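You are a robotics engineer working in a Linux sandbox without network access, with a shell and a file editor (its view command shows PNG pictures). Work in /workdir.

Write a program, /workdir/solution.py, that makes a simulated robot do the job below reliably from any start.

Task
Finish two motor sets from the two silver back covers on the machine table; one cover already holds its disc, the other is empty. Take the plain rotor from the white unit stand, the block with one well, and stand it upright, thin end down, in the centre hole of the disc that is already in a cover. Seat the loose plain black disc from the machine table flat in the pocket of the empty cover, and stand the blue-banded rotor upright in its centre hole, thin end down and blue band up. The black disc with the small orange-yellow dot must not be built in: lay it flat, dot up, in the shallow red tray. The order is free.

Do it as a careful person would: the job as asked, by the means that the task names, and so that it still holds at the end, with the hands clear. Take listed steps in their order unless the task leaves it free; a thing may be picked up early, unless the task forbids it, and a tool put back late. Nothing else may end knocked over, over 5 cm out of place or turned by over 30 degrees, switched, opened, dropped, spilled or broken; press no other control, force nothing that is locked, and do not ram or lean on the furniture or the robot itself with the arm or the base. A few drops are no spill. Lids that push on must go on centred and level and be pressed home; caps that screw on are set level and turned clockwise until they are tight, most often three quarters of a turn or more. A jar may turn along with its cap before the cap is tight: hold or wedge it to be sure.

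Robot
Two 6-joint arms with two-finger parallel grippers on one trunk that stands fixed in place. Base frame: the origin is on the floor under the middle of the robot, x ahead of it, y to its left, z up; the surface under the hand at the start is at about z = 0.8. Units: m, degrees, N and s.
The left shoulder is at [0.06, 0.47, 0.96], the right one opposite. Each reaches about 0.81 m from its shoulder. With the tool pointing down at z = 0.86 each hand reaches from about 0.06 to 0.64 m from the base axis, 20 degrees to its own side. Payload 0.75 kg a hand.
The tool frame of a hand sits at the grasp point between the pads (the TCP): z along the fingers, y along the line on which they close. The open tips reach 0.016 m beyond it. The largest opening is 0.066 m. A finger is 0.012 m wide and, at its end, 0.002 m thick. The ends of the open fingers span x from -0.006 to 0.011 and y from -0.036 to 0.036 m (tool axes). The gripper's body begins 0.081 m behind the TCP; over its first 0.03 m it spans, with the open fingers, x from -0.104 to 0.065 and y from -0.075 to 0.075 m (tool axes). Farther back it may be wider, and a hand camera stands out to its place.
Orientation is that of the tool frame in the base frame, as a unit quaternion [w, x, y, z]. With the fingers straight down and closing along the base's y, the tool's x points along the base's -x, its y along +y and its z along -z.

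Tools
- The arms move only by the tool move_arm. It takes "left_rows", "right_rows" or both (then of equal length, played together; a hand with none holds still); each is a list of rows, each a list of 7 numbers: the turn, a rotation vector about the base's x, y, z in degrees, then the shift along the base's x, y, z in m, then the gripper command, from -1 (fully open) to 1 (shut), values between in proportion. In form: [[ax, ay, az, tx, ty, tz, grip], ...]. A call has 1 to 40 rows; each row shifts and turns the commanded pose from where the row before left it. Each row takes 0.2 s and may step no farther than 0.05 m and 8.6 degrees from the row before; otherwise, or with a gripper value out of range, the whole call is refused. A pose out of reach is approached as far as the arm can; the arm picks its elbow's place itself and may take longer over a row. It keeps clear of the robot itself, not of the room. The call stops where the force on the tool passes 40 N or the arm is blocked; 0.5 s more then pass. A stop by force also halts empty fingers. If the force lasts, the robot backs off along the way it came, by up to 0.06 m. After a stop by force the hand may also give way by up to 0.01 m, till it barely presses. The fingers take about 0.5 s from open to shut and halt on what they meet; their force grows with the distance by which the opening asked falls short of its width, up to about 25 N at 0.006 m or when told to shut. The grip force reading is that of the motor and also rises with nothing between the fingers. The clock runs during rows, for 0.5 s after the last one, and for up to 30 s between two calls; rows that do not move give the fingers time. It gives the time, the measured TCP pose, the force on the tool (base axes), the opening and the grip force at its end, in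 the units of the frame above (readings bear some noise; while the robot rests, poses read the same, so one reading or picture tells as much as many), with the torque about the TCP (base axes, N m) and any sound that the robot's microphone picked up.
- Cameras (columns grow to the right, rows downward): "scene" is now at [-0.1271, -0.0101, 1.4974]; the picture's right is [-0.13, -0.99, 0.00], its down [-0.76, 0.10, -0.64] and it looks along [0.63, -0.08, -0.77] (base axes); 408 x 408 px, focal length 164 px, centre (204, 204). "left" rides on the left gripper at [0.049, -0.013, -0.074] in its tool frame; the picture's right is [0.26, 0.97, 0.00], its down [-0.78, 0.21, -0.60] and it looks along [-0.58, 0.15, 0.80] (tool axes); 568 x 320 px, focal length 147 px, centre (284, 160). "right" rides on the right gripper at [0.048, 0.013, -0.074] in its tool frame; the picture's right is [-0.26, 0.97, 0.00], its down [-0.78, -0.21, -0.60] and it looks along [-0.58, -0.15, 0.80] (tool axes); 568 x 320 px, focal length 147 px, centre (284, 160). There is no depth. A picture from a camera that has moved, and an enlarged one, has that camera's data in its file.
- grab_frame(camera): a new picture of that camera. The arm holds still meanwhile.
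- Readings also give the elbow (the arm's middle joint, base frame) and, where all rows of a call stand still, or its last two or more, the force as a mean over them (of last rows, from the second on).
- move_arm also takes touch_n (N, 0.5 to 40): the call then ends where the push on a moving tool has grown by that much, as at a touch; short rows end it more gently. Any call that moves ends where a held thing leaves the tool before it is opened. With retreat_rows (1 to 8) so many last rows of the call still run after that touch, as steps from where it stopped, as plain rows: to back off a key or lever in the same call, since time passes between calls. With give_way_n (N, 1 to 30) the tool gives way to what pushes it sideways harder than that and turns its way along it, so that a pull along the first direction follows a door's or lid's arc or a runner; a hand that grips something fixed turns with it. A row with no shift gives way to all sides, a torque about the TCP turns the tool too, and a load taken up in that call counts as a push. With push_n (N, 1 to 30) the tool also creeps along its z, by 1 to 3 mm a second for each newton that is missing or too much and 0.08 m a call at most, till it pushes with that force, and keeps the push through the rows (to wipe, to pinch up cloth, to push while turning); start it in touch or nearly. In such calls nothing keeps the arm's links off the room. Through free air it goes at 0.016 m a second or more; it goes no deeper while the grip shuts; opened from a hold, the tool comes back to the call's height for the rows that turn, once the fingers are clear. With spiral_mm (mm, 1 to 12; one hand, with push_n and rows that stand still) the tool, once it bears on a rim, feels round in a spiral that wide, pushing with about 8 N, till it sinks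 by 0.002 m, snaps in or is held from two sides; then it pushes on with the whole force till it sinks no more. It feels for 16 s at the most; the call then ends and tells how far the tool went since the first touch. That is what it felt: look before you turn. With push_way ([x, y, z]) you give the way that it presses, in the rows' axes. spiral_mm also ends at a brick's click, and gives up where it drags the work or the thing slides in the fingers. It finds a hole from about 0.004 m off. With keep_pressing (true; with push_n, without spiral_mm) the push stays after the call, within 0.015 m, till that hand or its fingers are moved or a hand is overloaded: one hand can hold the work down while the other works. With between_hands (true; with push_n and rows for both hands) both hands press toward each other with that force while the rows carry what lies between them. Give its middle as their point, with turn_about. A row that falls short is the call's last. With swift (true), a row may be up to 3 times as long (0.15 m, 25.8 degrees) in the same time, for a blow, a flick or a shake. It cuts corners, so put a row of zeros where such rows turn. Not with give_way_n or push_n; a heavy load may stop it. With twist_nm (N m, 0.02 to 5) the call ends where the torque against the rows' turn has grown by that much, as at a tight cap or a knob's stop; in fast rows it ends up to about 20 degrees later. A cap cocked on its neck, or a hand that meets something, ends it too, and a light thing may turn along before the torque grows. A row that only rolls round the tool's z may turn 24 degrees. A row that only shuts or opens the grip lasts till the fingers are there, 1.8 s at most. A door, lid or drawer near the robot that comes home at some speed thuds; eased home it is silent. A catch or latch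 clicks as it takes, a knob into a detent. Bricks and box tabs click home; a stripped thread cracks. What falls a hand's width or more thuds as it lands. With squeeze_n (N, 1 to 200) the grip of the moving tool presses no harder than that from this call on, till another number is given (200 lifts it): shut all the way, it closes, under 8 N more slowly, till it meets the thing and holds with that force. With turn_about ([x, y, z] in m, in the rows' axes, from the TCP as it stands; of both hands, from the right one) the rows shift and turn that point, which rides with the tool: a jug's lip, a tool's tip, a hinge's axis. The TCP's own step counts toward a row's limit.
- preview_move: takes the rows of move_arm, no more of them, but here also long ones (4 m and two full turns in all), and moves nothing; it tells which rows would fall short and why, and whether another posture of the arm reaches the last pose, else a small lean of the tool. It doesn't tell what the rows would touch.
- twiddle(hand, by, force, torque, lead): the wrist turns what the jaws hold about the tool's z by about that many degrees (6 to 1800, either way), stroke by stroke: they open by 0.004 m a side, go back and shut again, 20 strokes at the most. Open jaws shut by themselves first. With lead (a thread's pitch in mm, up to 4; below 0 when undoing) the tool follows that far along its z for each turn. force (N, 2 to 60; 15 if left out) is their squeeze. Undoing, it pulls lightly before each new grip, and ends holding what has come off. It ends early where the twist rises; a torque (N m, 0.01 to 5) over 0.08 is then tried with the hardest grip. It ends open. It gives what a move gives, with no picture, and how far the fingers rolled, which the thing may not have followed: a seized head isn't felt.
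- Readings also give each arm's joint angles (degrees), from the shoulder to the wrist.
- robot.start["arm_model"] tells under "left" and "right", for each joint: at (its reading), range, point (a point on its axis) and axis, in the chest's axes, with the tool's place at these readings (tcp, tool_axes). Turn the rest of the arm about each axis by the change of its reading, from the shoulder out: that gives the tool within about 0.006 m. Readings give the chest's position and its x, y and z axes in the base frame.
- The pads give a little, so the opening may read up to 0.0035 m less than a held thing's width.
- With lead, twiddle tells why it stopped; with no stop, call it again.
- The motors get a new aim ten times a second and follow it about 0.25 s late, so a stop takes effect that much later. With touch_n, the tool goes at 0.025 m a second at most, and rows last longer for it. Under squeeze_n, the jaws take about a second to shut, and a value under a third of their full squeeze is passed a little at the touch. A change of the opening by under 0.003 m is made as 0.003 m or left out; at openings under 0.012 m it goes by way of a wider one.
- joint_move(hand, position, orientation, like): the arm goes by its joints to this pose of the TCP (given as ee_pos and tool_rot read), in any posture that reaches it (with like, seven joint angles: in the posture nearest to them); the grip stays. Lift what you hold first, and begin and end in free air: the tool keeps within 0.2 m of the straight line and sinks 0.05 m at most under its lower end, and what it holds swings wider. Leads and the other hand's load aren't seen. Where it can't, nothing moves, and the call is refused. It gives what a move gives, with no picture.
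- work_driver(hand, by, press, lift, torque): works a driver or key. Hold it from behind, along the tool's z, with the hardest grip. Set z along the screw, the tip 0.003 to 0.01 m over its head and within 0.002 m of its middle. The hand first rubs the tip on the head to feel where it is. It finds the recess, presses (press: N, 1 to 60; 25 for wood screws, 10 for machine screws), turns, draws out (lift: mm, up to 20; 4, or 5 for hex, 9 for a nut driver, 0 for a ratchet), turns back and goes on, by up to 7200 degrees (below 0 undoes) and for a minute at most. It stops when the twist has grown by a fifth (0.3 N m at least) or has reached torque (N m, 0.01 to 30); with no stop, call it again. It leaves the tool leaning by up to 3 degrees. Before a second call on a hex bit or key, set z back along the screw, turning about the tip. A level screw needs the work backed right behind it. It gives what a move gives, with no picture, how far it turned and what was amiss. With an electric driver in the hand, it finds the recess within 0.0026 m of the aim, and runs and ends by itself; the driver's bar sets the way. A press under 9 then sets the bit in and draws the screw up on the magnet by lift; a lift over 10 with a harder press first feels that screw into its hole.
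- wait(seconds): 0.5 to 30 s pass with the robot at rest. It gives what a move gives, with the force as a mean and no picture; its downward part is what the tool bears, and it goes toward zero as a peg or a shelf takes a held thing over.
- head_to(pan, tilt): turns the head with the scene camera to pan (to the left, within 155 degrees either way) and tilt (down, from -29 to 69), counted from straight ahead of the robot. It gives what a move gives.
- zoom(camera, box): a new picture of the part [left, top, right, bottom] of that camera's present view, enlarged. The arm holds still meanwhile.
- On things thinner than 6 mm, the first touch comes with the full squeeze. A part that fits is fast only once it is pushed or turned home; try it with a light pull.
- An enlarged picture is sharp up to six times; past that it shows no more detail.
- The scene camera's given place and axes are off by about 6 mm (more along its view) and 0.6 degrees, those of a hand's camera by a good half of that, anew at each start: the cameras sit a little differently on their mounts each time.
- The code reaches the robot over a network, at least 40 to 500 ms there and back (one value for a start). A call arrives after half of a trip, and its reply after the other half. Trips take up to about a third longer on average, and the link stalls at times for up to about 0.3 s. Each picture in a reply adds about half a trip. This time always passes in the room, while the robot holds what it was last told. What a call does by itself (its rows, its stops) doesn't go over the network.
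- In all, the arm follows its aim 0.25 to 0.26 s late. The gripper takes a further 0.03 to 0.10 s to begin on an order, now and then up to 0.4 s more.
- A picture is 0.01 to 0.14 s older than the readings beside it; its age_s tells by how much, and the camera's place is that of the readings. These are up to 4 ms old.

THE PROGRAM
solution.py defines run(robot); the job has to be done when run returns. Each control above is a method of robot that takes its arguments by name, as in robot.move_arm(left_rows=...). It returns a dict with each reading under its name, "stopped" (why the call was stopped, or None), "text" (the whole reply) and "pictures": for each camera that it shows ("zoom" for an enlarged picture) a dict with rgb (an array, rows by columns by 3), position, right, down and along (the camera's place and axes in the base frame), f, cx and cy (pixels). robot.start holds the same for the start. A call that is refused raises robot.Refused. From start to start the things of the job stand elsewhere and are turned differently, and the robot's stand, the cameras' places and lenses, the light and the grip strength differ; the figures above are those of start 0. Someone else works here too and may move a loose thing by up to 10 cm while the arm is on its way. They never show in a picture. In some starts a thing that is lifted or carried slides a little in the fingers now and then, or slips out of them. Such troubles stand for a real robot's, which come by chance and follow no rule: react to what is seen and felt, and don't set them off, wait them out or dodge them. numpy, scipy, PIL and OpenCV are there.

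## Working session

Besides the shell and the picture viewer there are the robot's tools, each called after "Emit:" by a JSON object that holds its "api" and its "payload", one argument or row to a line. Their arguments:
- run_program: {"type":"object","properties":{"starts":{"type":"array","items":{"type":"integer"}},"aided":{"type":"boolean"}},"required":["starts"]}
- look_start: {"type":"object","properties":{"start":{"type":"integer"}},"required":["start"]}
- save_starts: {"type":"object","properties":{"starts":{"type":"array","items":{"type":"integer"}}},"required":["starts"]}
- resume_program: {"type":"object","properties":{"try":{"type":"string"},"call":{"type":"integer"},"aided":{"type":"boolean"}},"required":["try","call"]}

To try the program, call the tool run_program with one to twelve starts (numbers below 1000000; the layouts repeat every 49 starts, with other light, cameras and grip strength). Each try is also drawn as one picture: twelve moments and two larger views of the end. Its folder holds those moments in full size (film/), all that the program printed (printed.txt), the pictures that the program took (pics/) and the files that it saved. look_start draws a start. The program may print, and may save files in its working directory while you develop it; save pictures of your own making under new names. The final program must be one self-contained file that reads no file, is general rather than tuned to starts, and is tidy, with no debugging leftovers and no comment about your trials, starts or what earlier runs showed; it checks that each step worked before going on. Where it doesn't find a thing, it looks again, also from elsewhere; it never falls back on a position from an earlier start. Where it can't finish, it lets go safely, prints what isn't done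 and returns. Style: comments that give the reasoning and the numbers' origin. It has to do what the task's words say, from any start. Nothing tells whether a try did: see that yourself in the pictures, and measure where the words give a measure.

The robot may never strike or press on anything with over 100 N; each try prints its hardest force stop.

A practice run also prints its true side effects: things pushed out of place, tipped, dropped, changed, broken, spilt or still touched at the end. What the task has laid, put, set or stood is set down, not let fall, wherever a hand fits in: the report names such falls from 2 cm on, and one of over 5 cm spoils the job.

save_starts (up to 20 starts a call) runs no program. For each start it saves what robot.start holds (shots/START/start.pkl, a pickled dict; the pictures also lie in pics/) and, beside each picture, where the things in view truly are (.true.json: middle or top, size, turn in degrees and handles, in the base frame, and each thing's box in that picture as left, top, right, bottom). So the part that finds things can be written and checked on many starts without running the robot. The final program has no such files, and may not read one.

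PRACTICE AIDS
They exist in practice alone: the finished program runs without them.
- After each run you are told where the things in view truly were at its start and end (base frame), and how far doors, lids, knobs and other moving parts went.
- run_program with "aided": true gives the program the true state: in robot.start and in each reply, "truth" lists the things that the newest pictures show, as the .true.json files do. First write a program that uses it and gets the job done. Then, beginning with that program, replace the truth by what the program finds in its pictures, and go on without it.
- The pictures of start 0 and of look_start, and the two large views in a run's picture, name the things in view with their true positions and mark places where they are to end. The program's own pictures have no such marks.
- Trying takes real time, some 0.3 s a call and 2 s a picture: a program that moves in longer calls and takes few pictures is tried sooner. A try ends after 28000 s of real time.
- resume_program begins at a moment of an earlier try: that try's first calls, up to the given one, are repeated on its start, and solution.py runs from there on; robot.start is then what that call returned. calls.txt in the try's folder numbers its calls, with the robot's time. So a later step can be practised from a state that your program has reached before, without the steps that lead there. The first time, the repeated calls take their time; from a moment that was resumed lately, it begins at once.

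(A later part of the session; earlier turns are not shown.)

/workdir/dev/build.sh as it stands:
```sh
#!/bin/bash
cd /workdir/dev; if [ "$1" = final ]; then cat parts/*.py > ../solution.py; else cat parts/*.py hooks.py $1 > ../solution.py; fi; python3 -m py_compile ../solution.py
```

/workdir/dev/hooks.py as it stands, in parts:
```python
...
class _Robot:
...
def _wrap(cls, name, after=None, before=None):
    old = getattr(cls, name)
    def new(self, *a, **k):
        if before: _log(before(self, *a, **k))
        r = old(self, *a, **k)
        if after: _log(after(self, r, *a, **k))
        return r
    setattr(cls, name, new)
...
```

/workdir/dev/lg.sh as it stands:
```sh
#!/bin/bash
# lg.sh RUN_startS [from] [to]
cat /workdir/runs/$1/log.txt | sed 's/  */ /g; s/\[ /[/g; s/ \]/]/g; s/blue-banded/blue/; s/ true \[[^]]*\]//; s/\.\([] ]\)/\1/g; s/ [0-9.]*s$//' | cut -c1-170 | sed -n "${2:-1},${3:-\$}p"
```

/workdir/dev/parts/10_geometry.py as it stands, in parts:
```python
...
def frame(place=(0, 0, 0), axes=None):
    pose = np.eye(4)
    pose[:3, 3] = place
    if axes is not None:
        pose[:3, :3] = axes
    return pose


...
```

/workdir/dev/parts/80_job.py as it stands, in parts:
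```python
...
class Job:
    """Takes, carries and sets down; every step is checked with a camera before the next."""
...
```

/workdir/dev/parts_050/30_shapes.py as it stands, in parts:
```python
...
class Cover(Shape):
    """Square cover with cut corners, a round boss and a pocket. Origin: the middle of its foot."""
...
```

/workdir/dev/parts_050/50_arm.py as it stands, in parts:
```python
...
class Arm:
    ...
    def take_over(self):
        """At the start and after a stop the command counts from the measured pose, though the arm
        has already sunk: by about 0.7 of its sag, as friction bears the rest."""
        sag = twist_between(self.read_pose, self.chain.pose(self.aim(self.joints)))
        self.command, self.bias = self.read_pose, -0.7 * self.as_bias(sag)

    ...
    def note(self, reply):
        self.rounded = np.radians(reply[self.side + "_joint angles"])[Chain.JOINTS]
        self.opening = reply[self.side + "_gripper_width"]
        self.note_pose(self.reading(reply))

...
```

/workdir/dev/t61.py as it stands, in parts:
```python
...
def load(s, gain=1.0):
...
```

View /workdir/runs/054_start176/film.png

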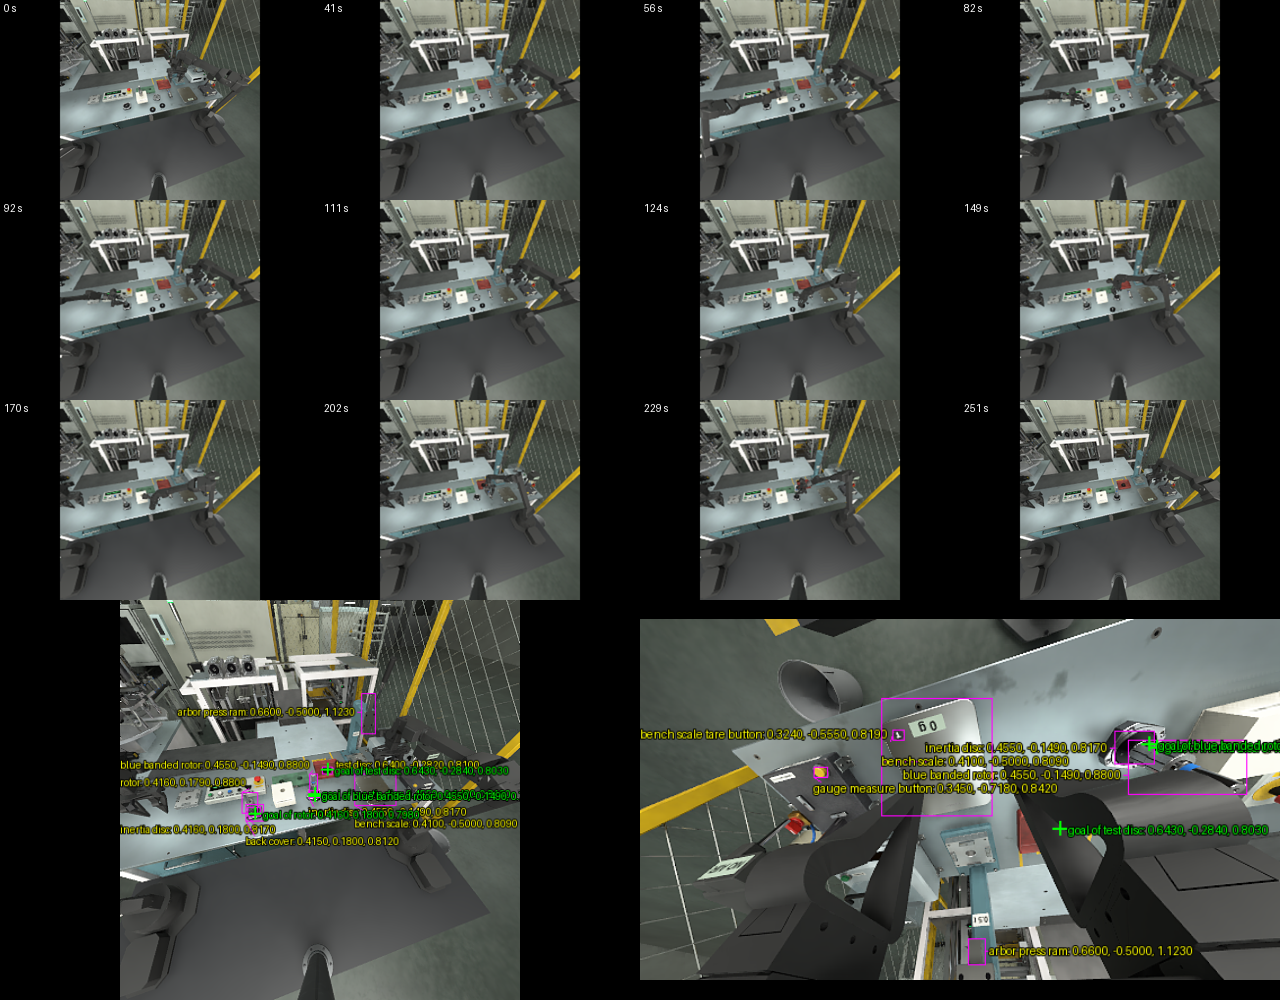

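```bash
cd /workdir/dev && cat parts/60_world.py; sed -n '112,124p' ../runs/053_start176/calls.txt | cut -c1-200
```

```text
# ---------------------------------------------------------------- seeing the things

class Thing:
    """A part with its pose: on the table, in a hand (holder), or in a cover or the tray (host).

    It moves with its holder or host. Its correction is in its own axes.
    """

    def __init__(self, belief, name, shape):
        self.belief, self.name, self.bare_shape = belief, name, shape
        self.family = next(kind for kind in (Disc, Cover, Rotor, Stand, Tray) if issubclass(shape, kind))
        self.base = self.holder = self.host = self.last_pose = None
        self.is_seated = False      # a disc that is known to lie flat in its cover's pocket
        self.is_shy = False         # a hand's camera has found it where the head did not
        self.may_be_flipped = False     # a disc that has fallen, until its proper face is seen
        self.wrong = []             # places where it was believed to be and could not be had
        self.surprise = 0.0         # how far from the belief it was last seen, in standard deviations

    def put(self, pose, sigma, holder=None, host=None):
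        self.holder, self.host, self.is_shy = holder, host, False
        self.base = inverse(self.carrier_pose) @ pose
        self.belief.reset(self.name, sigma)

    def flip(self):
        """Count a held disc's other face as its top."""
        self.put(self.pose @ Disc.underside, spreads(0.5, 0.5), self.holder)

    @property
    def in_cover(self):
        return self.host is not None and self.host.family is Cover

    @property
    def shape(self):
        return SeatedDisc if is_disc(self) and self.in_cover else self.bare_shape

    @property
    def is_known(self):
        return self.base is not None

    @property
    def local(self):
        return corrected(self.base, self.belief[self.name])

    @property
    def keys(self):
        carrier = self.holder or self.host
        return [self.name] + (carrier.keys if carrier else [])

    @property
    def carrier_pose(self):
        return self.holder.tool if self.holder else self.host.pose if self.host else np.eye(4)

    @property
    def pose(self):
        return self.carrier_pose @ self.local

    @property
    def place(self):
        return self.pose[:3, 3]

    @property
    def lowest(self):
        return apply(self.pose, self.shape.surface())[:, 2].min()

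    def sliding(self, shift_mm, turn_degrees):
        """Spread of a move over the table, in the thing's axes."""
        upward = np.abs(self.pose[2, :3]).round()
        return spreads(shift_mm * (1 - upward), turn_degrees * upward)


def is_disc(thing):
    return thing.family is Disc


def is_lying(thing, pose):
    return not is_disc(thing) and abs(pose[2, 2]) < 0.5


class Eye:
    """A camera; it takes enlarged pictures of given places."""

    def __init__(self, robot, belief, arm, arms):
        self.robot, self.belief, self.arm, self.arms_in_view = robot, belief, arm, [arm] if arm else arms
        self.name = arm.side if arm else "scene"
        self.whole = View(robot.start["pictures"][self.name])
        self.keys = arm.keys if arm else ["scene"]
        if not arm:
            belief.reset("scene", spreads((6, 6, 10), 0.6))     # as the task states

    @property
    def pose(self):
        if self.arm:
            return self.arm.tool @ self.arm.camera_in_tool
        return corrected(self.whole.read_pose, self.belief["scene"])

    def bounds(self, points):
        """Corners of the part of the whole picture in which these points lie."""
        pixels = np.clip(self.whole.project(apply(inverse(self.pose), points)), 0, self.whole.size)
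        return pixels.min(0), pixels.max(0)

    def zoom(self, corner, size):
        picture = self.robot.zoom(camera=self.name, box=np.r_[corner, corner + size].tolist())["pictures"]["zoom"]
        if self.arm:        # it may have crept on since its last reading
            self.arm.note_pose(View(picture).read_pose @ inverse(self.arm.mount))
        return picture

    def masked(self, view):
        """The view with those fingers marked that are nearer than what they hold."""
        view.hidden[:] = 0
        for arm in self.arms_in_view:
            tool = inverse(self.pose) @ arm.tool
            for finger in Gripper.on_both(Gripper.HULL, arm.opening):
                if np.linalg.norm(apply(tool, finger).mean(0)) < np.linalg.norm(tool[:3, 3]):
                    hull = cv2.convexHull(np.rint(view.project(apply(tool, finger))).astype(np.int32))
                    cv2.fillConvexPoly(view.hidden, hull, 1)
                    cv2.polylines(view.hidden, [hull], True, 1, thickness=9)
        return view

    def close_up(self, points, margin):
        """The points with a margin (px of the whole picture), enlarged six times at the most."""
        low, high = self.bounds(points)
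        size = self.whole.size * np.clip(((high - low + 2 * margin) / self.whole.size).max(), 1 / 6, 1)
        return self.masked(View(self.zoom(np.clip((low + high - size) / 2, 0, self.whole.size - size), size)))

    def panorama(self, points):
        """Enlarged tiles joined to one picture; each is scaled to the whole picture's exposure."""
        size = self.whole.size // (4 if self.arm else 6)
        low, high = self.bounds(points)
        counts = np.clip(np.ceil((high - low) / size), 1, self.whole.size // size).astype(int)
        first = np.clip((low + high - counts * size) // 2, 0, self.whole.size - counts * size).astype(int)
        whole = self.robot.grab_frame(camera=self.name)["pictures"][self.name]["rgb"]
        corners = [first + size * [i, j] for j in range(counts[1]) for i in range(counts[0])]
        tiles = [self.zoom(corner, size) for corner in corners]
        parts = [tile["rgb"] * whole[v:v + size[1], u:u + size[0]].mean() / tile["rgb"].mean()
                 for tile, (u, v) in zip(tiles, corners)]
        rows = [np.hstack(parts[k:k + counts[0]]) for k in range(0, len(parts), counts[0])]
        return self.masked(View({**tiles[0], "rgb": np.vstack(rows).astype(np.float32)}))


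class World:
    """The arms, the cameras and the things, and all looking."""

    LOW, HIGH = np.array([(0.21, -0.54), (0.81, 0.54)])     # the part of the table that the hands reach

    def __init__(self, robot):
        self.belief = belief = Belief()
        self.arms = [Arm(robot, belief, side) for side in ("right", "left")]
        self.eyes = {arm: Eye(robot, belief, arm, self.arms) for arm in [None] + self.arms}
        self.measured, self.front = set(), self.find_front(self.eyes[None].whole)
        self.things = [Thing(belief, name, shape) for name, shape in (
            ("stand", FullStand), ("tray", Tray), ("filled cover", FullCover), ("empty cover", EmptyCover),
            ("built-in disc", Disc), ("plain disc", Disc), ("dotted disc", Disc),
            ("blue-banded rotor", BlueRotor), ("plain rotor", Rotor))]
        (self.stand, self.tray, self.filled_cover, self.empty_cover, self.built_in_disc,
         self.plain_disc, self.dotted_disc, self.blue_rotor, self.plain_rotor) = self.things
        self.built_in_disc.is_seated = True

    @classmethod
    def cells(cls, size):
        """The middles of the squares that cover the searched part of the table, on the floor."""
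        return np.array(list(itertools.product(*map(np.arange, cls.LOW + size / 2, cls.HIGH, (size, size)), [0])))

    @staticmethod
    def find_front(view):
        """The x of the table's near edge: where the head's picture grows brighter all across."""
        xs, ys = np.meshgrid(np.arange(0.17, 0.4, 2 * MM), np.arange(-0.25, 0.25, 0.01), indexing="ij")
        points = apply(inverse(view.read_pose), np.stack([xs, ys, 0 * xs + TABLE_Z], -1))
        brightness = sample(view.rgb, view.project(points)).mean(2)
        steps = np.median(brightness[10:] - brightness[:-10], axis=1)
        return xs[5:-5, 0][steps > 0.8 * steps.max()].mean()

    def known(self, *left_out):
        return [thing for thing in self.things if thing.is_known and thing not in left_out]

    def with_contents(self, thing):
        return [thing] + [part for part in self.things if part.host is thing]

    def lose(self, thing):
        """Its place is no longer known. It may only be hidden, so the arms keep off where it stood."""
        for part in reversed(self.with_contents(thing)):
            if is_disc(part):       # it may lie over the bearing
                self.empty_cover.bare_shape = Cover
            if part.holder:
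                part.holder.held = None
            part.last_pose = None if part.holder or part.is_shy else part.pose
            part.base = part.holder = part.host = None

    def doubt(self, thing):
        """Give up a thing's place, and trust that place less in later searches."""
        thing.wrong.append(thing.place)
        self.lose(thing)

    @staticmethod
    def seat(disc, cover):
        """Note that a disc lies flat in a pocket, somewhere within its play."""
        disc.is_seated, cover.bare_shape = True, Cover
        disc.put(cover.pose @ Cover.seat, spreads((1.5, 1.5, 0.2), (0.1, 0.1, 0)), host=cover)

    def screens(self, thing):
        """The neighbours that may hide part of a thing."""
        return [(inverse(other.pose) @ thing.pose, other.shape.cylinders) for other in self.known(thing)
                if len(other.shape.cylinders) and np.linalg.norm(other.place - thing.place) < 0.25]

    def expect(self, eye, thing):
        """The thing's pose before a camera: as a function of the belief, its blocks, and its spread."""
        def pose_of():
            return inverse(eye.pose) @ thing.pose
        keys = list(dict.fromkeys(eye.keys + thing.keys))
        jacobian = self.belief.linearise(pose_of, keys)[1]
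        return pose_of, keys, jacobian @ self.belief.cov @ jacobian.T

    def match(self, view, eye, thing):
        """The thing's outline fitted near where it is believed to be, or None if it is not there."""
        pose_of, _, spread = self.expect(eye, thing)
        screens = self.screens(thing)
        fit = best_fit(view, lambda pose: thing.shape.edges(pose, screens), pose_of(), spread, thing.shape.misfit)
        # Lying, a bare rotor mirrors the table, so that its flanks may not show at all.
        least = 0.33 if thing is self.plain_rotor and is_lying(thing, thing.pose) else Fit.FIRM
        return fit if fit and fit.support > least and fit.surprise < 5.5 else None

    def measure(self, view, eye, thing):
        fit = self.match(view, eye, thing)
        if fit:
            self.belief.update(*self.expect(eye, thing)[:2], fit)
            thing.surprise = fit.surprise
        return fit

    def sweep(self, view, eye, thing):
        """Poses on the table at which the picture looks like a thing, the likeliest first."""
        shape, peaks, poses = thing.shape, [], []
        above = view.from_above(eye.pose, self.LOW - 0.12, self.HIGH + 0.12, 0.85 * MM)
        for cell, yaw in itertools.product(self.cells(shape.cell), shape.yaws):
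            pose = inverse(above.read_pose) @ frame(cell, rot(yaw * UP)) @ shape.resting
            points, pixels, normals, looks = in_picture(above, shape.edges(pose)[::2], pose)
            if len(pixels) > 12:
                per_metre = above.f / points[:, 2].mean()
                reach = (shape.cell / 2 + 2 * MM) * per_metre
                scores, shifts = above.score_shifts(pixels, normals, looks, reach, 1.2, 2, evened(normals))
                is_peak = (scores > 0.2) & (scores == cv2.dilate(scores, np.ones((21, 21))))
                peaks += [(score, pose, shift / per_metre) for score, shift in zip(scores[is_peak], shifts[is_peak])]
        twins = [inverse(other.pose) for other in self.known(thing) if other.family is thing.family]
        for _, pose, shift in sorted(peaks, key=lambda peak: -peak[0])[:3000]:
            pose = above.read_pose @ shifted(pose, np.r_[shift, 0])
            if (len(poses) < 12 and pose[0, 3] > self.front - 15 * MM
                    and all(np.linalg.norm((pose - other) @ [0, 0, 0.03, 1]) > 0.02 for other in poses)
                    and all(shape.gap((into @ pose)[None, :3, 3]) > 5 * MM for into in twins)
                    and shape.has_colour(view, inverse(eye.pose) @ pose)):
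                poses.append(pose)
        return poses

    def in_view(self, arm, thing, view=None):
        """The outline points of a thing and its contents that a camera should see, in its frame."""
        eye, points = self.eyes[arm], []
        view = view or eye.masked(eye.whole)
        for part in self.with_contents(thing):
            pose = inverse(eye.pose) @ part.pose
            points.append(in_picture(view, part.shape.edges(pose, self.screens(part)), pose)[0])
        return np.vstack(points)

    def look(self, arm, thing):
        """Measure a thing with a hand's camera, or the head's; whether it shows where it should.

        What a hand holds is measured in the same picture, which ties the two together best.
        So is what a cover holds, which shows that the cover is there as well as its outline does.
        """
        eye, points = self.eyes[arm], self.in_view(arm, thing)
        if len(points) < 20:
            return False
        pose_of, _, spread = self.expect(eye, thing)
        rates = eye.whole.pixel_rates(points, pose_of()[:3, 3])
        margin = 3 + 3 * np.sqrt(np.einsum("nki,ij,nkj->nk", rates, spread, rates).max())
        view = eye.close_up(apply(eye.pose, points), margin)
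        shows = any([self.measure(view, eye, part) for part in self.with_contents(thing)])
        for load in self.known(thing):
            if load.holder and len(self.in_view(arm, load, view)) > 0.6 * len(self.in_view(arm, load)):
                self.measure(view, eye, load)
        return shows

    def confirm(self, arm, thing):
        """Look at a thing that may have shifted. False if it is out of the camera's view.

        A wider second look comes before giving it up. So it does if a held thing has moved at all
        clearly: it has then mostly moved much farther than the first fit dared to follow.
        """
        if len(self.in_view(arm, thing)) < 20:
            return False
        shows = False
        for width in (1, 5):
            if thing.holder:    # the pads fix it across the jaws; it can slide and swing between them
                self.belief.loosen(thing.name, width * spreads((1.5, 0.15, 1.5), (0.8, 2.5, 0)))
            else:
                self.belief.loosen(thing.name, width * thing.sliding(1.5, 1.5))
            shows = self.look(arm, thing) or shows
            if shows and (width > 1 or not thing.holder or thing.surprise < 1.5):
                return True
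        if not thing.holder:
            self.doubt(thing)
        elif thing.family is Rotor and self.find_in_hand(arm):
            return True
        raise Trouble(f"the {self.eyes[arm].name} camera does not show the {thing.name} where it should be")

    def is_face_up(self, arm):
        """Whether a held disc shows the face with the two screws. They stand out by 70 grey
        levels or more; the underside is plain black."""
        eye, spots = self.eyes[arm], apply(arm.held.pose, Disc.spots)
        view = eye.close_up(spots, 10)
        specks = cv2.subtract(cv2.blur(view.rgb, (3, 3)), cv2.medianBlur(view.rgb, 31))
        return sample(specks, view.project(apply(inverse(eye.pose), spots))[None]).mean(2).max() > 35

    def find_in_hand(self, arm):
        """Search with both cameras for a rotor that has slid or swung far in the fingers.

        The opening tells which of its steps they hold. It has swung toward hanging, or its foot
        has dragged. If no camera shows it, the least change is supposed. True if it turns out
        not to have moved: over a black disc its thin end may just be too dark for the hand's camera.
        """
        rotor, before, sigma = arm.held, arm.held.pose, spreads((5, 0.5, 5), (1.5, 6, 0))
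        hanging = angle_about([0, 1, 0], rotor.local[:3, 2], arm.tool[2, :3])
        swings = np.arange(min(0, hanging) // (15 * DEG) - 1, max(0, hanging) // (15 * DEG) + 3) * 15 * DEG
        guesses = sorted((arm.tool @ frame(Gripper.PAD, rot([0, swing, 0]) @ rotor.local[:3, :3]) @ frame(-height * UP)
                          for swing in swings for height in Rotor.heights_for(arm.opening)),
                         key=lambda guess: np.linalg.norm((guess - before) @ Rotor.foot[:, 3]))
        points = np.vstack([apply(guess, Rotor.surface()) for guess in guesses])
        views = [(eye.close_up(points, 3), eye) for eye in (self.eyes[None], self.eyes[arm])]

        def support(guess):
            rotor.put(guess, sigma, arm)
            return sum(fit.support - 0.01 * fit.surprise ** 2 for view in views if (fit := self.match(*view, rotor)))

        rotor.put(max(guesses, key=support), sigma, arm)
        arm.held_width = arm.opening
        shows = any([self.measure(*view, rotor) for view in views])
        return shows and np.linalg.norm((rotor.pose - before) @ Rotor.foot[:, 3]) < 3 * MM

    def look_round(self, arm, count, *left_out):
        """Measure the things nearest to a hand. They are its landmarks and its obstacles."""
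        near = sorted((thing for thing in self.known(self.tray, *left_out) if not (thing.holder or thing.host)),
                      key=lambda thing: np.linalg.norm(thing.place - arm.tool[:3, 3]))
        for thing in near:
            if count and self.look(arm, thing):
                count -= 1

    def measure_fingers(self, arm):
        """Find the camera's true place on the hand from where it sees the fingertips, once."""
        def pose_of():
            return inverse(arm.camera_in_tool)
        if arm in self.measured:
            return
        rows, eye, keys = Gripper.outline(arm.opening), self.eyes[arm], arm.keys[2:]
        view = eye.close_up(apply(arm.tool, rows[:, :3]), 10)
        view.hidden[:] = 0
        pose, jacobian = self.belief.linearise(pose_of, keys)
        for width in (1, 2):
            fit = best_fit(view, lambda _: rows, pose, width ** 2 * jacobian @ self.belief.cov @ jacobian.T)
            if fit and fit.support > 0.8:
                self.belief.update(pose_of, keys, fit)
                self.measured.add(arm)
                return

    def is_free(self, thing, pose, least):
        """Whether a disc or rotor at this pose would be at least so far from the other things."""
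        return thing.family not in (Disc, Rotor) or all(
            other.shape.gap(apply(inverse(other.pose) @ pose, thing.shape.surface())).min() > least
            for other in self.known(thing))

    def is_itself(self, view, thing, pose):
        """Tell look-alikes apart by their colour, the dot and the band."""
        if not thing.shape.has_colour(view, pose, self.screens(thing)):
            return False
        if thing is self.plain_disc:
            return not Disc.has_dot(view, pose)
        if thing is self.dotted_disc:   # dot down, it is the disc that is left over
            return Disc.has_dot(view, pose) or thing.may_be_flipped and self.plain_disc.is_known
        return thing is not self.plain_rotor or not BlueRotor.has_colour(view, pose)

    def whereabouts(self, view, eye, thing):
        """Groups of guesses for a missing thing: (pose, host, how far it may slide, whether it may slope).

        A thing that has fallen may lie on another, and aslant. That is the last thing to suppose.
        """
        def raised(pose, height):
            """Nearer to the camera, on the same line of sight."""
            sight = (eye.pose - pose)[:3, 3]
            return shifted(pose, sight * height / sight[2])

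        covers = [cover for cover in (self.filled_cover, self.empty_cover) if cover.is_known]
        stands = [self.stand] if self.stand.is_known else []
        if thing.family is Rotor:
            yield [(cover.pose @ Rotor.on_foot, cover, 0.7, False) for cover in covers]
            yield [(stand.pose @ Stand.seat, None, 8, False) for stand in stands]
        swept = [(pose, None) for pose in self.sweep(view, eye, thing)]
        if is_disc(thing) and self.tray.is_known:
            swept = [(raised(pose, Tray.FLOOR), self.tray) if Tray.holds(inverse(self.tray.pose) @ pose)
                     else (pose, None) for pose, _ in swept]
        yield [(pose, host, 8, False) for pose, host in swept if self.is_free(thing, pose, -8 * MM)]
        if thing.family not in (Disc, Rotor):
            return
        yield [(raised(pose, Stand.TOP), None, 8, False) for (pose, _), stand in itertools.product(swept, stands)
               if np.hypot(*(raised(pose, Stand.TOP) - stand.pose)[:2, 3]) < 1.3 * Stand.HALF]
        if is_disc(thing):
            yield [(shifted(cover.pose @ Cover.seat, 5 * MM * UP), cover, 8, True) for cover in covers]
        else:       # with its foot only in the disc, a rotor leans by 17 degrees
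            yield [(cover.pose @ frame(Cover.FLOOR * UP, rot(axis * 17 * DEG)) @ Rotor.on_foot, cover, 3, True)
                   for cover in covers for axis in circle(10)]
        yield [(raised(pose, height * MM), host, 8, True) for pose, host in swept for height in (8, 24, 40)]

    def find(self, view, eye, thing):
        """Search a picture for a thing whose place is not known."""
        def suppose(pose, host, play, slopes):
            thing.put(pose, spreads(0.3, 0.2), host=host)
            self.belief.loosen(thing.name, thing.sliding(play, 0.75 * play))
            if slopes:
                self.belief.loosen(thing.name, spreads(4 if host else 8, (8, 8, 0)))

        def is_mistaken(twin, place):
            """A disc may lie on a seated one, but then not on the same line of sight."""
            if twin.is_seated:
                return np.linalg.norm(np.cross(twin.place - place, unit(place - eye.pose[:3, 3]))) < 8 * MM
            return np.linalg.norm(twin.place - place) < 0.035

        def credit(fit, slopes):
            """The support, less what chance adds to an outline that may slope, and less for each
            time that the place has proved wrong. In a coarse or cut view clutter fits too."""
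            pose = eye.pose @ fit.pose
            place = pose[:3, 3]
            rows = thing.shape.edges(fit.pose, self.screens(thing))
            whole = max(len(rows), 0.75 * len(thing.shape.edges(fit.pose)))
            if (fit.pose[2, 3] / view.f > 1.4 * MM or len(in_picture(view, rows, fit.pose)[0]) < 0.8 * whole
                    or not self.is_itself(view, thing, fit.pose)
                    or is_lying(thing, pose) and not self.is_free(thing, pose, -12 * MM)
                    or any(is_mistaken(other, place) for other in self.known(thing) if other.family is thing.family)):
                return 0.0
            wrong = sum(np.linalg.norm(place - other) < 0.04 for other in thing.wrong)
            return fit.even_support - 0.07 * slopes - 0.04 * wrong

        found, most = [], 0.0
        for group in self.whereabouts(view, eye, thing):
            for guess in group:
                suppose(*guess)
                fit = self.match(view, eye, thing)
                if fit and (worth := credit(fit, guess[3])) > 0.45:
                    away = 0 if thing.last_pose is None else np.linalg.norm((guess[0] - thing.last_pose)[:3, 3])
                    found.append((worth - 0.01 * fit.surprise ** 2 - away, guess, fit))
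                    most = max(most, worth)
            thing.base = thing.host = None
            if most > thing.shape.sure:
                break
        if found:
            _, (*guess, slopes), fit = max(found, key=lambda entry: entry[0])
            suppose(*guess, slopes)
            if not thing.in_cover:      # the guess is from this same picture, so it is no knowledge
                self.belief.loosen(thing.name, thing.sliding(100, 30))
            self.belief.update(*self.expect(eye, thing)[:2], fit)
            if thing is self.dotted_disc:       # on its dot it slopes by 4 degrees
                thing.may_be_flipped = not Disc.has_dot(view, fit.pose)
                slopes = slopes or thing.may_be_flipped
            if slopes:      # one view does not settle that
                self.belief.loosen(thing.name, spreads(4, (5, 5, 0)))
            thing.is_shy = eye.arm is not None

    def survey(self, arm=None, recheck=True):
        """Search the table from the head or from a hand for what is missing. With recheck, each
        thing is first looked for at its last place, unless its neighbours hide most of it."""
        eye = self.eyes[arm]
        view = eye.panorama(np.vstack([self.cells(0.12) + (x, 0, TABLE_Z) for x in (-0.05, 0.2)]))    # for what stands out
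        for thing in self.things if recheck else ():
            if thing.is_known and thing.shape is not SeatedDisc:
                pose = inverse(eye.pose) @ thing.pose
                is_bare = len(thing.shape.edges(pose, self.screens(thing))) > 0.6 * len(thing.shape.edges(pose))
                if not thing.in_cover:
                    self.belief.loosen(thing.name, thing.sliding(2, 2))
                if not self.measure(view, eye, thing) and is_bare and not thing.is_shy:
                    self.lose(thing)
        cover_of = {self.built_in_disc: self.filled_cover, self.plain_disc: self.empty_cover}
        for thing in self.things:
            if thing.is_known:
                continue
            if thing is self.plain_rotor and self.stand.shape is FullStand:
                if self.stand.is_known:         # they have been found as one, and now go their own ways
                    self.stand.bare_shape = Stand
                    thing.put(self.stand.pose @ Stand.seat, spreads((4, 4, 0.3), (0.2, 0.2, 0)))
                    self.measure(view, eye, thing)
            elif not thing.is_seated:
                self.find(view, eye, thing)
            elif cover_of[thing].is_known:      # it stays in its pocket, though a rotor may hide it
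                self.seat(thing, cover_of[thing])
                self.measure(view, eye, thing)


112 190.0 s move_arm
113 190.1 s zoom
114 191.7 s move_arm
115 191.8 s zoom
116 194.0 s move_arm
117 194.1 s zoom
118 197.8 s move_arm
119 199.2 s move_arm
120 205.8 s move_arm
121 205.9 s grab_frame
122 206.1 s zoom
123 206.2 s zoom
124 206.3 s zoom
```

```bash
cd /workdir/dev && cat > x_resume.py <<'EOF'


_old = pickle.load(open('/workdir/runs/053_start176/start.pkl', 'rb'))
_Robot_init = _Robot.__init__
def _ri(s, r):
    _Robot_init(s, r); _STATE['now'] = r.start; s.start = _old
_Robot.__init__ = _ri
_Job_init = Job.__init__
def _ji(self, robot):
    _Job_init(self, robot); W = self.world; _STATE['last'] = _STATE['now']
    for arm in W.arms:
        arm.note(_STATE['now']); arm.take_over()
    W.stand.bare_shape = Stand; W.plain_disc.is_seated = True; W.empty_cover.bare_shape = Cover
    W.filled_cover.last_pose = frame([.415, .18, 0]) @ Cover.resting; W.empty_cover.last_pose = frame([.454, -.147, 0]) @ Cover.resting
Job.__init__ = _ji
_wrap(Job, 'tow', lambda s, r, t: 'TOWED', lambda s, t: 'TOW')
EOF
./build.sh x_resume.py
```

```text
(no output)
```

Emit:
{"api": "resume_program", "payload": {
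  "try": "053_start176",
  "call": 120,
  "aided": true
}}

```text
start 176: the program ran to its end; ended at 304 s after 64 calls; force stops 0; side effects: none; picture: runs/055_start176/film.png
truly, at the start (base frame, m): rotor middle [0.477, 0.015, 0.912], turned -90.0 degrees; inertia disc bore top [0.415, 0.18, 0.798], turned -102.0 degrees; inertia disc middle [0.331, -0.178, 0.804], turned 62.0 degrees; back cover pocket top [0.454, -0.147, 0.813], turned 66.0 degrees; blue banded rotor middle [0.455, -0.302, 0.82], turned -90.0 degrees; inertia disc bore top [0.331, -0.178, 0.785], turned -115.0 degrees; test disc middle [0.31, -0.069, 0.806], turned -56.0 degrees; red reject tray top [0.643, -0.284, 0.803], turned 87.0 degrees; back cover middle [0.454, -0.147, 0.812], turned 68.0 degrees; bench scale middle [0.41, -0.5, 0.809], turned -90.0 degrees; index button middle [0.572, 0.4, 0.839], slid to -0.0 (shut 0.0, open 0.004); arbor press ram middle [0.66, -0.5, 1.123], slid to 0.0 (shut 0.0, open 0.039); bench scale tare button middle [0.324, -0.555, 0.819], slid to -0.0 (shut 0.0, open 0.002); back button middle [0.572, 0.35, 0.839], slid to -0.0 (shut 0.0, open 0.004); red reject tray middle [0.643, -0.284, 0.815], turned 87.0 degrees; white unit stand middle [0.477, 0.015, 0.834], turned -90.0 degrees
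truly, at the end (base frame, m): rotor middle [0.416, 0.179, 0.88], turned -167.0 degrees; inertia disc bore top [0.415, 0.18, 0.798], turned -102.0 degrees; inertia disc middle [0.456, -0.147, 0.817], turned 62.0 degrees; back cover pocket top [0.456, -0.147, 0.813], turned 65.0 degrees; blue banded rotor middle [0.457, -0.147, 0.88], turned 151.0 degrees; inertia disc bore top [0.456, -0.147, 0.798], turned -115.0 degrees; test disc middle [0.641, -0.284, 0.81], turned -106.0 degrees; red reject tray top [0.643, -0.284, 0.803], turned 87.0 degrees; bench scale tare button middle [0.324, -0.555, 0.819], slid to -0.0 (shut 0.0, open 0.002); bench scale middle [0.41, -0.5, 0.809], turned -90.0 degrees; gauge measure button middle [0.345, -0.718, 0.842], slid to -0.0 (shut 0.0, open 0.004); arbor press ram middle [0.66, -0.5, 1.123], slid to 0.0 (shut 0.0, open 0.039); press button middle [0.572, 0.3, 0.839], slid to -0.0 (shut 0.0, open 0.004); inertia disc middle [0.415, 0.18, 0.817], turned -90.0 degrees; back cover middle [0.415, 0.18, 0.812], turned -90.0 degrees; gauge probe middle [0.4, -0.794, 0.955], slid to -0.0 (shut 0.0, open 0.06)
truly, parts that move: index button slides from 0 (shut) to 4 (open) mm: -0 at the start, -0 to -0 on the way, -0 at the end; arbor press ram slides from 0 (shut) to 39 (open) mm: 0 at the start, 0 to 0 on the way, 0 at the end; bench scale tare button slides from 0 (shut) to 2 (open) mm: -0 at the start, -0 to -0 on the way, -0 at the end; back button slides from 0 (shut) to 4 (open) mm: -0 at the start, -0 to -0 on the way, -0 at the end; gauge measure button slides from 0 (shut) to 4 (open) mm: -0 at the start, -0 to -0 on the way, -0 at the end; gauge probe slides from 0 (shut) to 60 (open) mm: -0 at the start, -0 to -0 on the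 way, -0 at the end; press button slides from 0 (shut) to 4 (open) mm: -0 at the start, -0 to -0 on the way, -0 at the end; red emergency stop slides from 0 (shut) to 8 (open) mm: 0 at the start, 0 to 0 on the way, 0 at the end
```

```bash
cd /workdir/dev && ./lg.sh 055_start176 | cut -c1-200 | head -120
```

```text
 0.0 c1 fingers right True [-0.8 0.2 -4.4 0.3 -0.1 -0.2]
 0.0 c2 fingers left True [-1.9 1.1 -1.1 0.2 -0 -0.1]
 0.0 c11 find stand Stand at [484.7 15.2 834] tilt 0.1
 0.0 c11 find tray Tray at [648.3 -282.7 815] tilt 0.0
 0.0 c11 find filled cover FullCover at [423.9 182.9 812] tilt 0.0
 0.0 c11 find empty cover Cover at [459.4 -145.3 812] tilt 0.0
 0.0 c11 v001 scene built-in disc FAIL f984 sup 0.40 n 16 sur 1.1 err [7.9 2.4 0.5] tilt 0.0/0
 0.0 c11 v002 scene plain disc ok f984 sup 1.00 n 40 sur 1.1 err [3.8 3.7 0.5] tilt 0.0/0
 0.0 c11 find dotted disc Disc err [2.4 3.1 -0.2] tilt 0.0/0
 0.0 c11 find blue rotor BlueRotor err [2.5 4.7 -0] tilt 90.0/90
 0.0 c11 find plain rotor Rotor err [5.4 2.6 -0.1] tilt 0.0/0
 0.0 c11 STOCK done [1, 1, 1, 0]
 0.0 c11 TOW
 0.0 c11 TAKE blue rotor right lean 90
 231.3 c12 jaws 26 -> 26.0
 235.9 c13 travel right to [358.1 -203 915] miss [-1.9 -2.6 1.5 0.1 -0.2 -0.4] q [41.8 12.5 101.9 -0.1 65.4 42.6] zero [0 0 0 0 0 0]
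 235.9 c13 fingers right True [-0.8 0.2 -4.4 0.3 -0.1 -0.2]
 235.9 c14 v003 right blue rotor ok f222 sup 0.66 n 112 sur 1.1 err [1.1 2.2 -0] tilt 90.0/90
 235.9 c15 v004 right stand ok f310 sup 0.64 n 25 sur 1.7 err [4.9 5.4 -0] tilt 0.1/0
 238.9 c16 line miss [-0.4 0.3 1.7 -0 -0.3] F [-5 -4 -2] over -5.0
 238.9 c17 v005 right blue rotor ok f360 sup 0.66 n 99 sur 1.3 err [3.2 5.5 -0] tilt 90.0/90
 242.2 c18 line miss [-0.4 -0.2 0.2 0 -0.1] F [-5 -4 -2] over -4.8
 242.2 c19 v006 right blue rotor ok f321 sup 0.63 n 80 sur 0.7 err [3.7 5.4 -0] tilt 90.0/90
 244.0 c20 jaws 0 -> 10.7
 244.0 c20 taken; grip error [-2.1 -0.2 -0.9 -0.2 -0.1 0]
 244.0 c20 DRAG [-90 0 0]
 248.8 c21 line miss [1.5 -0.4 1.4 0.1 -0.3] F [-2 -7 0] over -5.2
 250.2 c22 jaws 54 -> 53.7
 253.2 c23 line miss [0.9 1.3 -0.2 -0 0.1] F [2 4 -1] over -6.1
 253.2 c23 TOWED
 253.2 c23 TAKE blue rotor right lean 55
 255.1 c24 jaws 54 -> 53.7
 259.5 c25 travel right to [334.7 -196.9 916.2] miss [-0.6 0.3 0.2 -0 -0.1 0.2] q [35.6 29 83.5 15.5 98 26.5] zero [-0.3 -0.1 -0.2 3.6 -0.9 -0.1]
 259.5 c25 fingers right True [-0.9 0.3 -4.4 0.3 -0 -0.1]
 259.5 c26 v007 right blue rotor ok f284 sup 0.66 n 125 sur 0.9 err [4.3 3.1 1.1] tilt 90.1/90
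 259.5 c27 v008 right empty cover ok f480 sup 0.79 n 38 sur 1.2 err [5.2 3 -0] tilt 0.0/0
 259.5 c27 v009 right plain disc ok f480 sup 1.00 n 40 sur 1.6 err [5.2 2.9 0.5] tilt 0.0/0
 262.6 c28 line miss [-0.6 0.4 0.5 -0 0.1] F [0 -1 0] over -3.8
 262.6 c29 v010 right blue rotor ok f247 sup 0.65 n 119 sur 0.8 err [4.9 3.7 0.5] tilt 89.7/90
 265.8 c30 line miss [-0.1 -0.8 -3.2 -0 0.3] F [8 6 -4] over -3.6
 265.8 c31 v011 right blue rotor ok f169 sup 0.63 n 108 sur 0.7 err [5 3.8 -0] tilt 89.8/90
 267.5 c32 jaws 0 -> 39.3
 267.5 c33 v012 right blue rotor HELD ok f162 sup 0.64 n 89 sur 0.4 err [4.9 4 -0.5] tilt 89.7/90
 267.5 c33 taken; grip error [0.3 0 -0.7 0.3 0.3 0]
 267.5 c33 SET blue rotor
 271.3 c34 line miss [2.2 0.5 2.3 0 -0.2] F [7 5 -10] over -1.3
 271.3 c35 v013 right blue rotor HELD ok f164 sup 0.66 n 93 sur 0.5 err [4 3.9 -0.5] tilt 89.8/90
 271.3 c35 relieved q [35.7 34.1 85.8 15.6 91.4 23.5] over -1.3 limit 10.7
 278.8 c36 travel right to [459.2 -146.6 918.1] miss [-1.6 0.8 0.6 0.1 -0.1 0.4] q [22.6 26.1 99 64.8 56.4 -110.2] zero [-0.7 -0.3 0 3.7 -1.1 -0.6]
 278.8 c37 v014 right blue rotor HELD ok f165 sup 0.61 n 85 sur 1.3 err [2.4 7.1 3.7] tilt 1.2/1
 278.8 c38 v015 right empty cover ok f471 sup 0.61 n 23 sur 2.8 err [6.2 5.4 -0] tilt 0.1/0
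 278.8 c38 v016 right plain disc ok f471 sup 0.60 n 24 sur 3.0 err [4.8 4.6 0.6] tilt 0.1/0
 278.8 c39 v017 right stand ok f545 sup 0.70 n 19 sur 1.7 err [6.7 3.3 0.1] tilt 0.1/0
 278.8 c40 v018 right filled cover ok f882 sup 0.74 n 23 sur 3.5 err [-32.3 332.4 -0.2] tilt 0.0/0
 278.8 c40 v019 right built-in disc FAIL f882 None err [7.7 4.4 0.3] tilt 0.0/0
 278.8 c40 v020 right plain rotor FAIL f882 None err [6.6 4.9 -0.3] tilt 0.0/0
 281.5 c41 line miss [-1.3 0 0.2 0.1 0.2] F [-1 0 -10] over -0.9
 281.5 c42 v021 right blue rotor HELD ok f163 sup 0.59 n 82 sur 0.6 err [5.3 3 3.2] tilt 0.7/1
 281.5 c43 v022 right empty cover ok f468 sup 0.72 n 31 sur 4.4 err [5.1 3.5 -0.2] tilt 0.2/0
 281.5 c43 v023 right plain disc ok f468 sup 0.68 n 21 sur 3.9 err [5.7 3.3 0.3] tilt 0.3/0
 281.5 c44 v024 scene empty cover ok f984 sup 0.88 n 49 sur 2.1 err [5.4 4.8 -0.2] tilt 0.2/0
 281.5 c44 v025 scene plain disc ok f984 sup 0.90 n 27 sur 1.2 err [5.2 4.8 0.2] tilt 0.3/0
 281.5 c44 v026 scene blue rotor HELD ok f984 sup 0.73 n 90 sur 3.8 err [4.5 6 0.9] tilt 0.6/1
 283.8 c45 edge miss [-0.2 0.2 0.2 -0 0.3] F [0 1 -11]
 285.2 c46 dip miss [-1.3 -0.3 -1.4 -0.4 1] F [0 0 -10]
 286.6 c47 edge miss [-0.7 -0.1 0.3 0.1 0.1] F [-1 0 -9]
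 287.9 c48 edge miss [0.1 0.2 0.6 0.1 -0.5] F [2 -1 -10]
 289.3 c49 dip miss [-0.8 0.1 1.2 -0.1 0.4] F [10 4 -9]
 291.5 c50 line miss [1.7 1.7 4.2 0.4 -0.1] F [5 3 -6] over -0.7
 292.9 c51 jaws 54 -> 54.2
 296.4 c52 line miss [-1.1 1 -1.6 0.1 -0.1] F [6 2 -2] over -4.2
 296.4 c53 v027 right empty cover ok f201 sup 0.76 n 37 sur 1.2 err [4.5 5.1 -0.3] tilt 0.2/0
 296.4 c53 v028 right plain disc ok f201 sup 0.74 n 17 sur 1.9 err [3.6 5.9 0.1] tilt 0.2/0
 296.4 c53 v029 right blue rotor ok f201 sup 0.58 n 92 sur 2.6 err [4 4.8 0.4] tilt 0.2/0
 296.4 c54 v030 right blue rotor ok f295 sup 0.68 n 109 sur 2.2 err [4.2 4.9 0.5] tilt 0.3/0
 303.2 c55 travel right to [330 -440 1040] miss [2.5 -0.7 0.4 0.1 0.3 -0] q [6.9 -15.6 110.3 -3.7 87.4 7.3] zero [-0.8 -0.1 0.1 3.8 -1.8 -1.3]
 303.2 c55 fingers right True [-0.8 0.4 -4.7 0.3 -0.1 -0.2]
 303.2 c55 fingers left True [-1.9 1.1 -1.1 0.2 -0 -0.1]
 303.2 c64 v031 scene stand ok f984 sup 0.80 n 64 sur 0.6 err [5.7 5.7 0.5] tilt 0.1/0
 303.2 c64 v032 scene tray ok f984 sup 1.00 n 78 sur 1.4 err [6.3 5 0.1] tilt 0.2/0
 303.2 c64 v033 scene filled cover ok f984 sup 0.83 n 48 sur 0.5 err [-34.1 332.4 -0.3] tilt 0.0/0
 303.2 c64 v034 scene empty cover ok f984 sup 0.92 n 54 sur 0.7 err [5.4 5.3 -0.3] tilt 0.2/0
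 303.2 c64 v035 scene dotted disc ok f984 sup 1.00 n 104 sur 0.7 err [5.2 6 -0.1] tilt 0.1/0
 303.2 c64 v036 scene blue rotor ok f984 sup 0.75 n 101 sur 1.2 err [4.5 5.7 0.3] tilt 0.3/0
 303.2 c64 v037 scene plain rotor ok f984 sup 0.68 n 73 sur 0.8 err [6 5.7 -0.3] tilt 0.0/0
 303.2 c64 STOCK done [1, 1, 1, 1]
 303.2 c64 END real 142 cpu 28
```

```bash
cd /workdir/dev && cp -r parts parts_055 && ./build.sh
```

```text
(no output)
```

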